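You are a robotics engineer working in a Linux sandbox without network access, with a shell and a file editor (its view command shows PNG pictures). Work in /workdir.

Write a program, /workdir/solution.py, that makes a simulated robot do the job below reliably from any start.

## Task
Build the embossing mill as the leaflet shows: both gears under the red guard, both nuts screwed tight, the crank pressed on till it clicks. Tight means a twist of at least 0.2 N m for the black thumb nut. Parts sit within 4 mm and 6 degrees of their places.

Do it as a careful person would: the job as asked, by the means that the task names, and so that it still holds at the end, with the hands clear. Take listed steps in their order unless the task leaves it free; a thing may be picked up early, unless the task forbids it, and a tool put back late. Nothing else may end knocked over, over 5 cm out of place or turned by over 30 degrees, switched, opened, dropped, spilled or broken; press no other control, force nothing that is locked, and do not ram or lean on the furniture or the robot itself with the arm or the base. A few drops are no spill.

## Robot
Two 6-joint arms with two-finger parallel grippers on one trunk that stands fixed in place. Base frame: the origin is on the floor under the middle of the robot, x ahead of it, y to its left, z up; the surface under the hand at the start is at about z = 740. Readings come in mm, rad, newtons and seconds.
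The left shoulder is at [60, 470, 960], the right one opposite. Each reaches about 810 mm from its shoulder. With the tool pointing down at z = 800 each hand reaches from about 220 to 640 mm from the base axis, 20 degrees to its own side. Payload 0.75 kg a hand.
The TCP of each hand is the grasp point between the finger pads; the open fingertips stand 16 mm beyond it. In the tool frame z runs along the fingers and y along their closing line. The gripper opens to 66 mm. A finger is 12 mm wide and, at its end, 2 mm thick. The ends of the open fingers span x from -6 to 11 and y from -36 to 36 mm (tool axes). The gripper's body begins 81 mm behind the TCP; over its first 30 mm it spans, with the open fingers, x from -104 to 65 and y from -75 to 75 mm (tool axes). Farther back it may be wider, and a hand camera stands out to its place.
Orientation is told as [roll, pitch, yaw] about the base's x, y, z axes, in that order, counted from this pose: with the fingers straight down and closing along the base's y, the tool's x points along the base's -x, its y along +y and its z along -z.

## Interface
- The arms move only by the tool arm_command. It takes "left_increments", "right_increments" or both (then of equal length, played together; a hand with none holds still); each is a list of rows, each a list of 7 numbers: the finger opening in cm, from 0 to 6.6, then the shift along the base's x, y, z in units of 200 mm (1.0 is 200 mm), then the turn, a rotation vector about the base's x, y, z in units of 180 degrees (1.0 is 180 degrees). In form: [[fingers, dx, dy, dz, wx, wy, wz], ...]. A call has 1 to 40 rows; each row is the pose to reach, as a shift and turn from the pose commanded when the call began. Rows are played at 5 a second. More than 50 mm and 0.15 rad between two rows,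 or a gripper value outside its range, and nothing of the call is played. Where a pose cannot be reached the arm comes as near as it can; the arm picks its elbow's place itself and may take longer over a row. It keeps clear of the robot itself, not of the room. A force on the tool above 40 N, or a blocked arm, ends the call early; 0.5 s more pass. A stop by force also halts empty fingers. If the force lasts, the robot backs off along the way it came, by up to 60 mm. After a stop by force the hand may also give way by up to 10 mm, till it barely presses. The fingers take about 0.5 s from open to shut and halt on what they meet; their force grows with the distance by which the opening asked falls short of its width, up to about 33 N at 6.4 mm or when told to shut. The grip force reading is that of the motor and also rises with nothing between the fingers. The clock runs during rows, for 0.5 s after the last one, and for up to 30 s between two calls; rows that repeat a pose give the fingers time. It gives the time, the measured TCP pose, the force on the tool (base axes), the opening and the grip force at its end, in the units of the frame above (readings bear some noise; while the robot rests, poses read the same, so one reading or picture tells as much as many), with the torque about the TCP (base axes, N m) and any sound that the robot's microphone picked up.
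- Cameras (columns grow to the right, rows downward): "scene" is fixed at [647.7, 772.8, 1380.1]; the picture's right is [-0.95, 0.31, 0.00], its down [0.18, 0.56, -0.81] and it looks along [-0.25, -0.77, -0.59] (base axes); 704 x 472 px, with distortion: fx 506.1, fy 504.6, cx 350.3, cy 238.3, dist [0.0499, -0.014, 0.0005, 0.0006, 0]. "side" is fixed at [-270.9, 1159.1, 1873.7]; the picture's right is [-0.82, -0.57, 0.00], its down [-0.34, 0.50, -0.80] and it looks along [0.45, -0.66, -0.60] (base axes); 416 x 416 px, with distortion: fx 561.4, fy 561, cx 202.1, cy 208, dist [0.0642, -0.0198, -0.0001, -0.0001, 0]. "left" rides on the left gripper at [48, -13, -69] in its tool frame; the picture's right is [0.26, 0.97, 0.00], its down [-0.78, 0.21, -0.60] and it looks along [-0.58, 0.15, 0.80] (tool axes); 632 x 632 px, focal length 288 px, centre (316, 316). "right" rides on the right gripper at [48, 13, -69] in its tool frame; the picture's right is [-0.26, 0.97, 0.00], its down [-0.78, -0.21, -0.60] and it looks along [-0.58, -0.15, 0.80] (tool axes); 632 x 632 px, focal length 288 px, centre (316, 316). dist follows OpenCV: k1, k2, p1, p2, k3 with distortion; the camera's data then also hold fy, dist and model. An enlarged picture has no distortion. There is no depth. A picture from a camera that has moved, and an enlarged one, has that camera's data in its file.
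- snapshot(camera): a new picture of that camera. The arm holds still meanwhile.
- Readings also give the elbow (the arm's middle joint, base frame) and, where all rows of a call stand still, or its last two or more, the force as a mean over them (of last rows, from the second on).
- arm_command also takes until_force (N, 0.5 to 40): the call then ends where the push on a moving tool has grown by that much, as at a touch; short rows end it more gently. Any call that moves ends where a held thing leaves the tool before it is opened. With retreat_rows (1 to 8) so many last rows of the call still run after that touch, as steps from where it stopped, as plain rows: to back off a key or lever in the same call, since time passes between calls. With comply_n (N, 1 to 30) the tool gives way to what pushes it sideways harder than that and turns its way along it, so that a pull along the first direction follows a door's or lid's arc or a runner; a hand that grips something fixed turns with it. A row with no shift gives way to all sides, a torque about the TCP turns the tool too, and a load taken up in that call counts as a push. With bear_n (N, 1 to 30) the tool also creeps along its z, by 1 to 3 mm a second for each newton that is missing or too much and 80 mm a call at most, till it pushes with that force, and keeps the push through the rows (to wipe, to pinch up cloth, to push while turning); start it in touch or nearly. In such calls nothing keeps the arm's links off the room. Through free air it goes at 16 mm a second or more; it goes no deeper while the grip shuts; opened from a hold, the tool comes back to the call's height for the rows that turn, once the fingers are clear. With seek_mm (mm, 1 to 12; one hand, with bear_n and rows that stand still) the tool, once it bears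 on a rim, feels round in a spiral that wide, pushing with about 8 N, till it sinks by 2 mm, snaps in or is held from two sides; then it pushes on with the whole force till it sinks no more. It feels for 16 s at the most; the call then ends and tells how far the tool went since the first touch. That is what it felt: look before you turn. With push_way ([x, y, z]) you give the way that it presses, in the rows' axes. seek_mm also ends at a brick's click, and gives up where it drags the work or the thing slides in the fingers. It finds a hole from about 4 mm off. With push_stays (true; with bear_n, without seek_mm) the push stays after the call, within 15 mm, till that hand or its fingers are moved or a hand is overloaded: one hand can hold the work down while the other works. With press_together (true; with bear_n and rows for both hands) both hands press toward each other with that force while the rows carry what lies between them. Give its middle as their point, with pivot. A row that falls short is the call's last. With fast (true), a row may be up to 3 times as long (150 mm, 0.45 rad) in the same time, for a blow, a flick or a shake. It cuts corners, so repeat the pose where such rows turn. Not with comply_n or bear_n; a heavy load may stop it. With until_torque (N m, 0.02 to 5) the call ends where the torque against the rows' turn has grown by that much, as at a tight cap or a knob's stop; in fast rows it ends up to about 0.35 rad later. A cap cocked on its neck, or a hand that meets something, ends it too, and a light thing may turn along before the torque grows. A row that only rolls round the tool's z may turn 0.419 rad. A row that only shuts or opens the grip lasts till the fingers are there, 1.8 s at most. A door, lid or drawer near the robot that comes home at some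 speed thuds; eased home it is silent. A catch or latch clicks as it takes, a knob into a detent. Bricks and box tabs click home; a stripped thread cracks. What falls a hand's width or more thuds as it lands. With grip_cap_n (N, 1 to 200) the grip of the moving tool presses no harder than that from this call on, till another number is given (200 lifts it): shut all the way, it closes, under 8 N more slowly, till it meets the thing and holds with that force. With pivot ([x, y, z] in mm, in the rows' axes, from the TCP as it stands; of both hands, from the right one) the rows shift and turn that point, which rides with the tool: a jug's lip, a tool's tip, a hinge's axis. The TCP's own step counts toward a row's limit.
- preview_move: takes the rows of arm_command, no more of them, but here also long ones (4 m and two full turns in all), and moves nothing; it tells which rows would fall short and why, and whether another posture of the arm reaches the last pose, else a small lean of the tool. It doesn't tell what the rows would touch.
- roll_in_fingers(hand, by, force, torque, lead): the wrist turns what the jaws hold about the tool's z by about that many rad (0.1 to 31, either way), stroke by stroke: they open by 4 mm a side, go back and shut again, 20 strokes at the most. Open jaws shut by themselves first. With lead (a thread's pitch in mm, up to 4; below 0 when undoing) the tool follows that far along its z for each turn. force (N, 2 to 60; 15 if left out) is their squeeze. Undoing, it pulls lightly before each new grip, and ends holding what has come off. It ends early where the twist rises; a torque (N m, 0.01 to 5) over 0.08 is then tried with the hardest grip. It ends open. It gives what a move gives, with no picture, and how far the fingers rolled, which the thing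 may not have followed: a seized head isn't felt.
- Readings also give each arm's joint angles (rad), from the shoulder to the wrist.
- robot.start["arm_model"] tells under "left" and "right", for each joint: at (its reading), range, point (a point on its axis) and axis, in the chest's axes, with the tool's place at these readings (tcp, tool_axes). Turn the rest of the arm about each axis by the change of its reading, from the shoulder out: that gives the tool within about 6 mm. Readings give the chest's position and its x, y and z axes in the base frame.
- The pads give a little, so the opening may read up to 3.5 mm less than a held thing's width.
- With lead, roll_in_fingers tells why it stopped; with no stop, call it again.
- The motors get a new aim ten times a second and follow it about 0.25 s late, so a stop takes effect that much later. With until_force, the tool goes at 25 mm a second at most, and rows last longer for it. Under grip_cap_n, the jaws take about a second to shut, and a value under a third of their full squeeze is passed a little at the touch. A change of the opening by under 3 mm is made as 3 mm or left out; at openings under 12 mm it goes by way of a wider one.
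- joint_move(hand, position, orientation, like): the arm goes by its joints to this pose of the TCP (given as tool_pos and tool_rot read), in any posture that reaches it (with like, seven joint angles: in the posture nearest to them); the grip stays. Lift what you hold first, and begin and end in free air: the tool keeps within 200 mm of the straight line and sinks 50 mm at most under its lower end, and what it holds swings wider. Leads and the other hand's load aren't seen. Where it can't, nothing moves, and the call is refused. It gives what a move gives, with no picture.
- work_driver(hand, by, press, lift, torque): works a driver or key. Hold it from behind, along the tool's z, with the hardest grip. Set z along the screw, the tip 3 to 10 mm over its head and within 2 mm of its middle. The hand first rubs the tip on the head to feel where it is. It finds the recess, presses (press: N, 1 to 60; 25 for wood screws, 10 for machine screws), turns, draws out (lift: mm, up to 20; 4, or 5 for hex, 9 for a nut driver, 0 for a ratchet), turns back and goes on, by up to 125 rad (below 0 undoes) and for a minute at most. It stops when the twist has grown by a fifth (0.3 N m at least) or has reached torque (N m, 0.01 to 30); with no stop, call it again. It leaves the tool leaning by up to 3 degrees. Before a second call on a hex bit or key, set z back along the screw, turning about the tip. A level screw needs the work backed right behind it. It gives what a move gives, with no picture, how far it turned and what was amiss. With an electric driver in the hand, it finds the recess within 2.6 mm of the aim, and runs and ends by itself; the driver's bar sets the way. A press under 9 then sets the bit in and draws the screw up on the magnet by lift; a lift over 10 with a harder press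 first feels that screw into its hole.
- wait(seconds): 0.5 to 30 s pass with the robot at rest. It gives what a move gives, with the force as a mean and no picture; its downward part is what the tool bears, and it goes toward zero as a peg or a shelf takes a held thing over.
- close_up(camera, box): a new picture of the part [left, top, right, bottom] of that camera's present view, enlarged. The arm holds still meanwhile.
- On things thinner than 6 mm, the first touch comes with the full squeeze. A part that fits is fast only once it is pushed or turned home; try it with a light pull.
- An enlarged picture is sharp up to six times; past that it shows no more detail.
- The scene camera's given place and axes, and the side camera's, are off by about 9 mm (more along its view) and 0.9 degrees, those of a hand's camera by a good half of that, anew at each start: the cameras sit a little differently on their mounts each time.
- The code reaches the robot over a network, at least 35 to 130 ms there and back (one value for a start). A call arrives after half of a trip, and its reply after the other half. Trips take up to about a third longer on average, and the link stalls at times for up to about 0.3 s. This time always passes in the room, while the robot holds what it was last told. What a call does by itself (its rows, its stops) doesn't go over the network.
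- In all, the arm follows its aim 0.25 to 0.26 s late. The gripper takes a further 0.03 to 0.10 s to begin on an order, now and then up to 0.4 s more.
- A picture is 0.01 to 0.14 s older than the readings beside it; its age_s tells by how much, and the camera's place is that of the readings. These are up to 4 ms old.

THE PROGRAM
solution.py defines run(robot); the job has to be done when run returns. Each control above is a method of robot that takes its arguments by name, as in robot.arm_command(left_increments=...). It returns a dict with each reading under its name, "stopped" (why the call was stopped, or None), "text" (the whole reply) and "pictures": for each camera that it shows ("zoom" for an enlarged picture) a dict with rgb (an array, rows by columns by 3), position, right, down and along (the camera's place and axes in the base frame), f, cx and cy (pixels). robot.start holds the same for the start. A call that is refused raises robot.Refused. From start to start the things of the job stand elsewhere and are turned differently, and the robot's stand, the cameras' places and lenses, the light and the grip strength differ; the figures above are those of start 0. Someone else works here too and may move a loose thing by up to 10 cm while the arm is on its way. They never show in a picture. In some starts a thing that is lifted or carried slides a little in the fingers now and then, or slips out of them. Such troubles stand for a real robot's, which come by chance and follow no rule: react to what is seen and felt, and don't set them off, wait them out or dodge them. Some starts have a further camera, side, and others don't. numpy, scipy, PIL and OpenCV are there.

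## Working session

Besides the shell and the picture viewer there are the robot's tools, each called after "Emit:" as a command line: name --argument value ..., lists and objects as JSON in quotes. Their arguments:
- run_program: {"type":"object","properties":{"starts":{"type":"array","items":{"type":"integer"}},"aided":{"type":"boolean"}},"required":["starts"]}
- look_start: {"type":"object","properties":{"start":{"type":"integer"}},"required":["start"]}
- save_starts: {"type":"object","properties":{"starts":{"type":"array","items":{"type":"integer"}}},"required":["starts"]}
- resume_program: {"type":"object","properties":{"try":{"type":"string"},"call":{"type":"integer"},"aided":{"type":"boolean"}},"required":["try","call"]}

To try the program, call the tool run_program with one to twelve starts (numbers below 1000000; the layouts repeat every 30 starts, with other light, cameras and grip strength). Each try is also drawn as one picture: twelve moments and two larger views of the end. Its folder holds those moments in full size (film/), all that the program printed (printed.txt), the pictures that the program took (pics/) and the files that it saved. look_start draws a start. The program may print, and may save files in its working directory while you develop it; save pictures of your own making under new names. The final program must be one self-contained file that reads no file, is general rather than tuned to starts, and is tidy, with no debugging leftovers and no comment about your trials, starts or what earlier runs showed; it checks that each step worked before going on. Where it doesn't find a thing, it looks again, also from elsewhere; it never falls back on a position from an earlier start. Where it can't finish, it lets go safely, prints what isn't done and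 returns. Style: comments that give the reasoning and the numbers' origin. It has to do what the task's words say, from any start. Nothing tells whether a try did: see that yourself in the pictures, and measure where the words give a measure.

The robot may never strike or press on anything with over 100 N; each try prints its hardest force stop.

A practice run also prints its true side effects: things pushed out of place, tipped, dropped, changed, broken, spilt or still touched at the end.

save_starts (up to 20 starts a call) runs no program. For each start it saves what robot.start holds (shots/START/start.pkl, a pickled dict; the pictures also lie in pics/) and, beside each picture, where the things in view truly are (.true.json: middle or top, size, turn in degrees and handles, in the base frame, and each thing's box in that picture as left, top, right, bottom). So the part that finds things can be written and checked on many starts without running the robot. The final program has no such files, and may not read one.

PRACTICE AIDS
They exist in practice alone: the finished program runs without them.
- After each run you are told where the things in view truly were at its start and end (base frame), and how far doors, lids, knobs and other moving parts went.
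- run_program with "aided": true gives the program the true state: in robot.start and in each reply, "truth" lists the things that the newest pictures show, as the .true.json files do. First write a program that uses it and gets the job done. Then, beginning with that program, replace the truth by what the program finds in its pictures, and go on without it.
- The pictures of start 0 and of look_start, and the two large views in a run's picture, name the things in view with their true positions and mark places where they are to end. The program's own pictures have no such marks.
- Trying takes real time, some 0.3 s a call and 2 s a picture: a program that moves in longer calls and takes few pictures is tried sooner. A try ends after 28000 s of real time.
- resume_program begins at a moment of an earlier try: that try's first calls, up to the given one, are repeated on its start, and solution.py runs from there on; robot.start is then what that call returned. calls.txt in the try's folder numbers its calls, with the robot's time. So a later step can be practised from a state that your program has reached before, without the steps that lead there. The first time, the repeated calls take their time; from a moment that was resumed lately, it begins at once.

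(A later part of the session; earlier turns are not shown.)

View /tmp/sheet616.png

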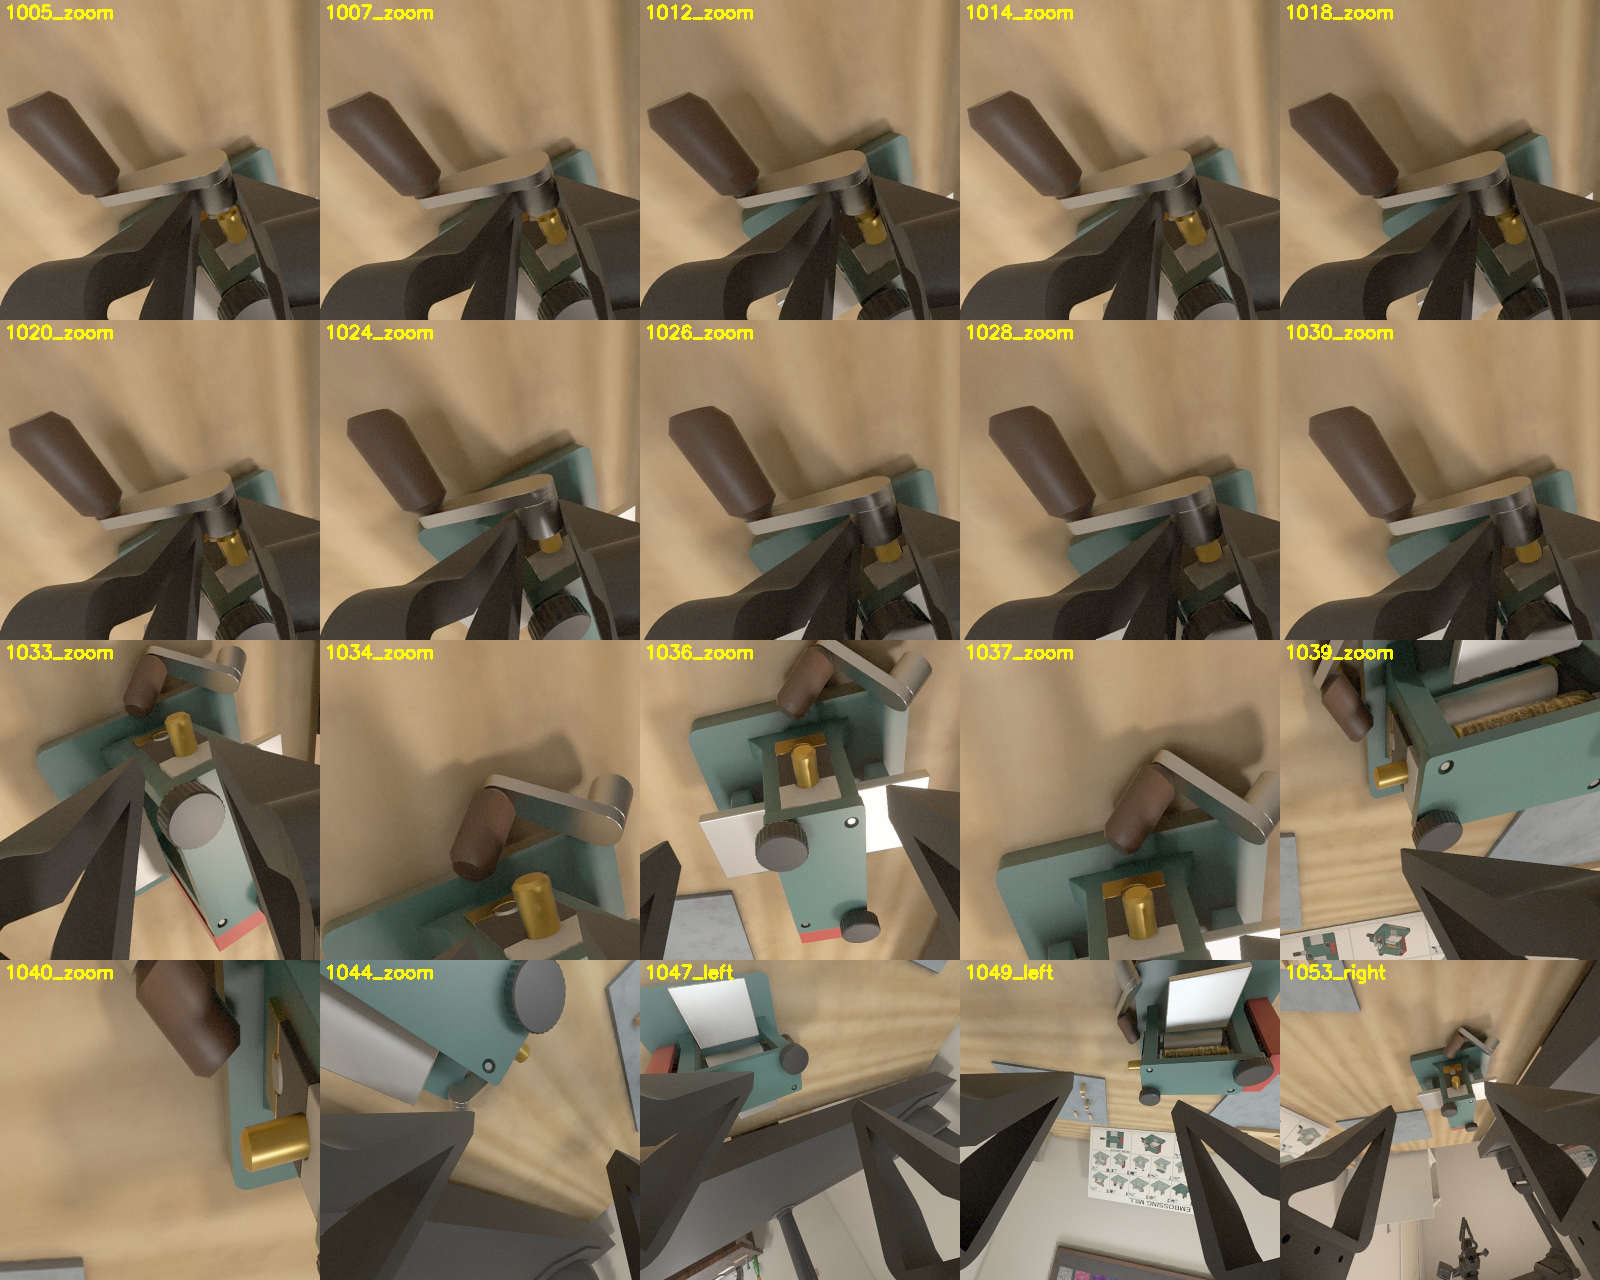

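```bash
cd /workdir && for r in runs/046_*; do cmp solution.py $r/solution.py; done; cmp solution.py clean_046.py && echo "same file as in the ten tries"; grep -c "slipped" runs/046_*/printed.txt | grep -v ":0"; grep -c "arm was stopped" runs/046_*/printed.txt | grep -v ":0"; grep -l "not where it was" runs/046_*/printed.txt | wc -l; python3 - <<'EOF'
import glob,cv2,numpy as np,re
ims=[]
for s in (600,604,607,611,613,620,623,624,628):
    fs=sorted(glob.glob(f'/workdir/runs/046_start{s}/pics/*.png'),key=lambda f:int(re.findall(r'(\d+)_[a-z]+\.png',f)[0]))
    f=fs[-8] if s!=620 else fs[-8]
    im=cv2.resize(cv2.imread(f),(420,420)); im=(255*(im/255.)**0.7).astype(np.uint8); cv2.putText(im,str(s),(4,24),0,0.9,(0,255,255),2); ims.append(im)
cv2.imwrite('/tmp/ends.png',np.vstack([np.hstack(ims[i:i+3]) for i in range(0,9,3)]))
EOF
```

```text
same file as in the ten tries
runs/046_start628/printed.txt:1
runs/046_start616/printed.txt:2
7
```

View /tmp/ends.png

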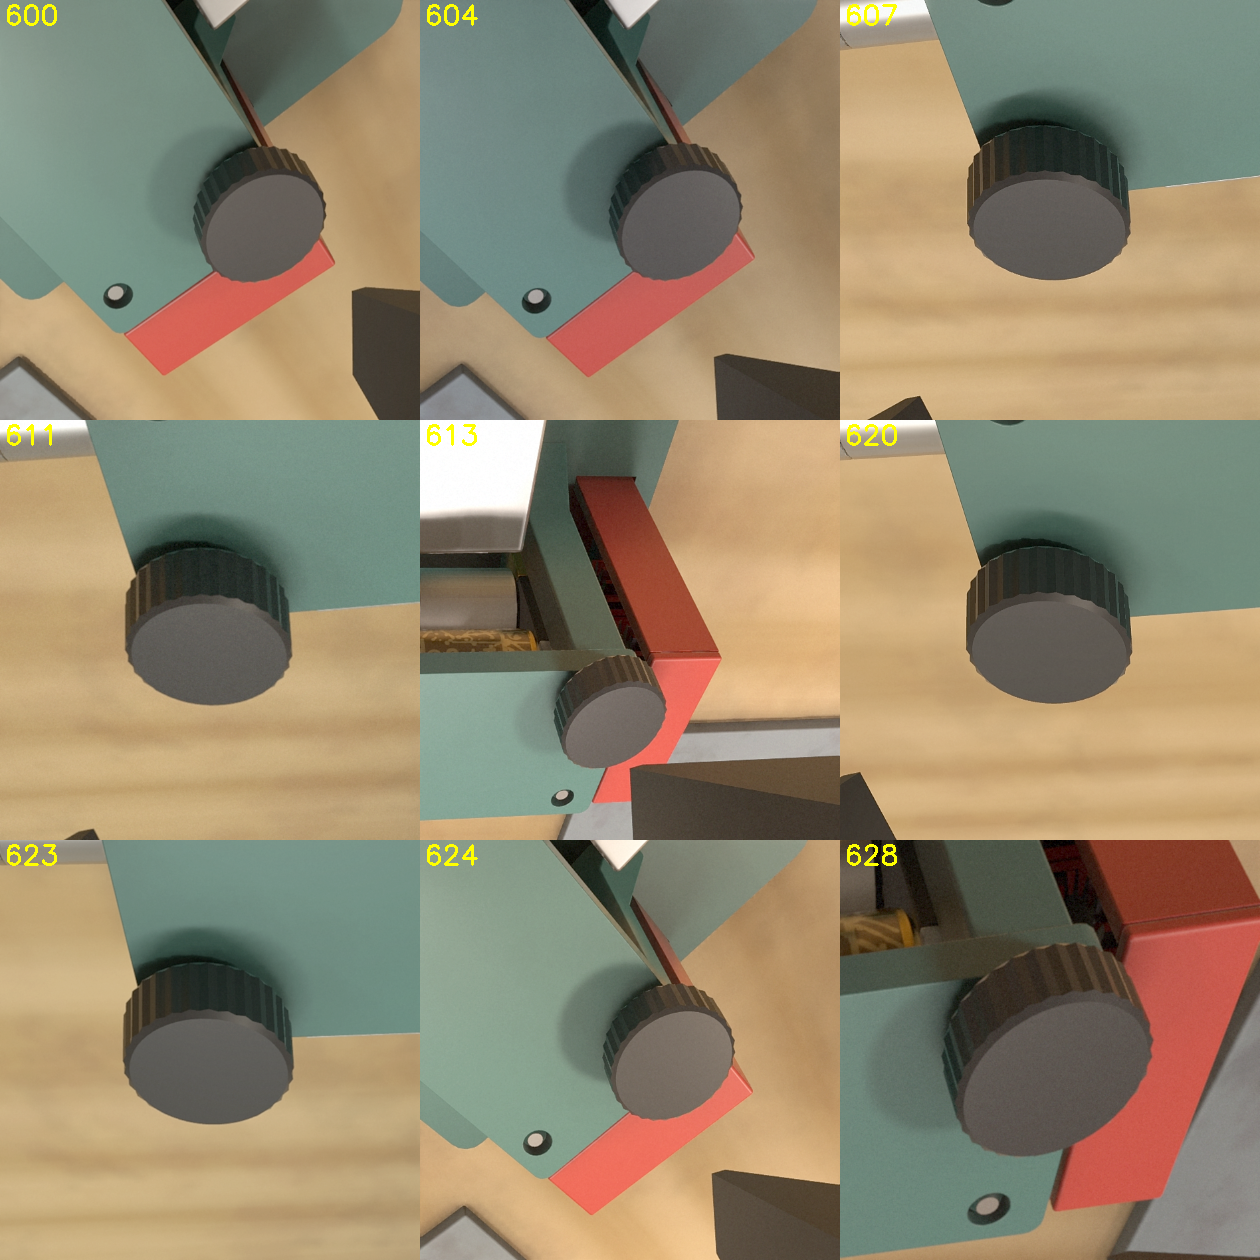

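```bash
cd /workdir && python3 - <<'EOF'
import glob,cv2,numpy as np,re
fs=sorted(glob.glob('/workdir/runs/046_start620/pics/*.png'),key=lambda f:int(re.findall(r'(\d+)_[a-z]+\.png',f)[0]))
ims=[]
for f in fs[-12:]:
    im=cv2.resize(cv2.imread(f),(340,340)); im=(255*(im/255.)**0.7).astype(np.uint8); ims.append(im)
cv2.imwrite('/tmp/ends.png',np.vstack([np.hstack(ims[i:i+4]) for i in range(0,12,4)]))
EOF
```

```text
(no output)
```

View /tmp/ends.png

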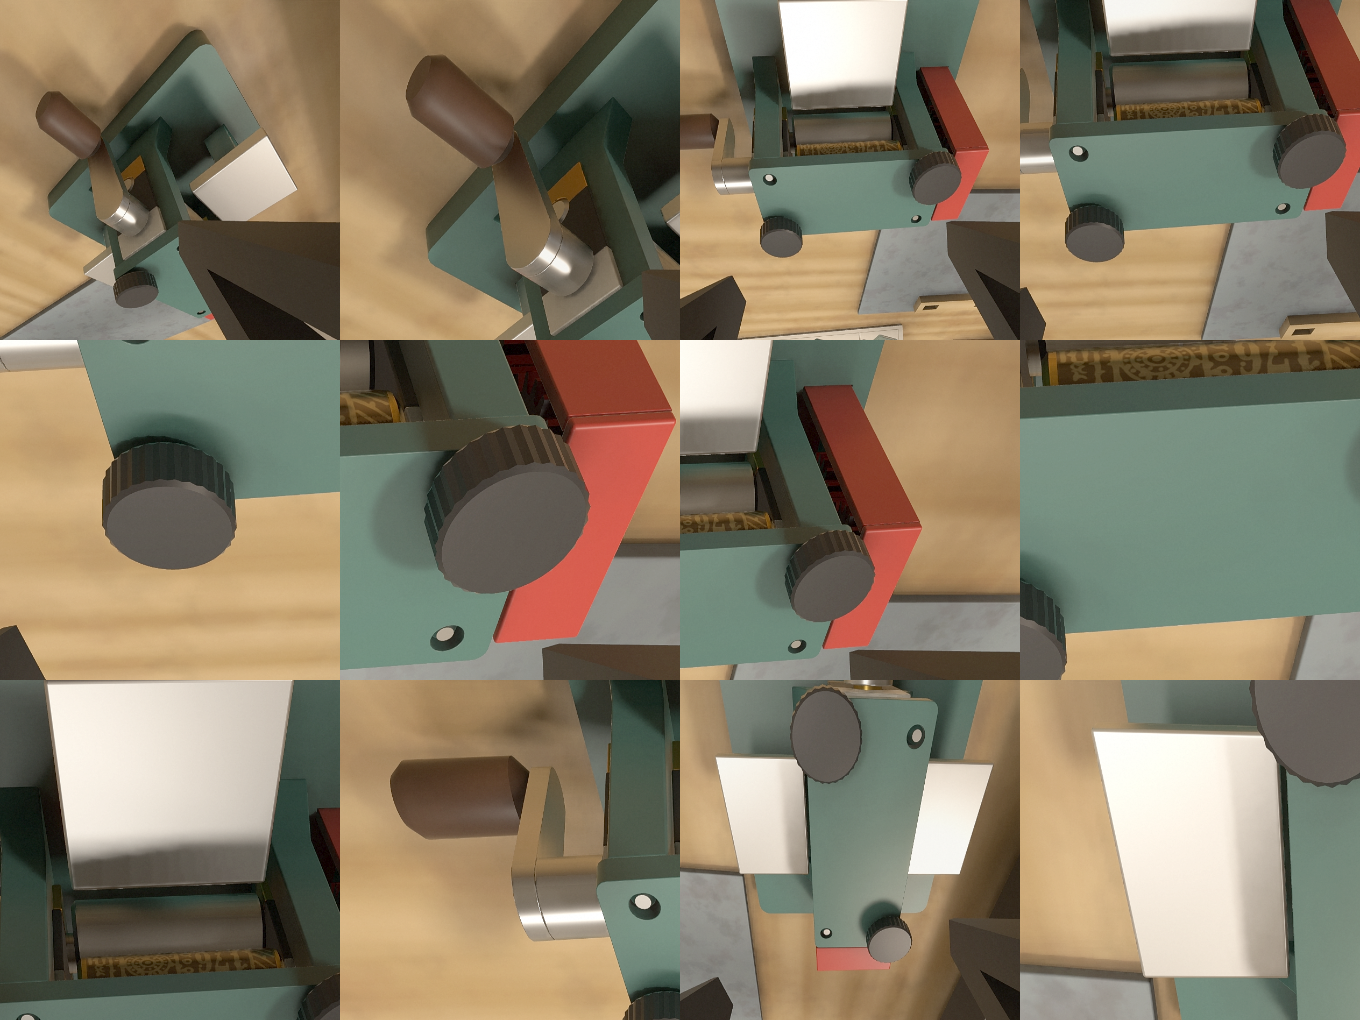

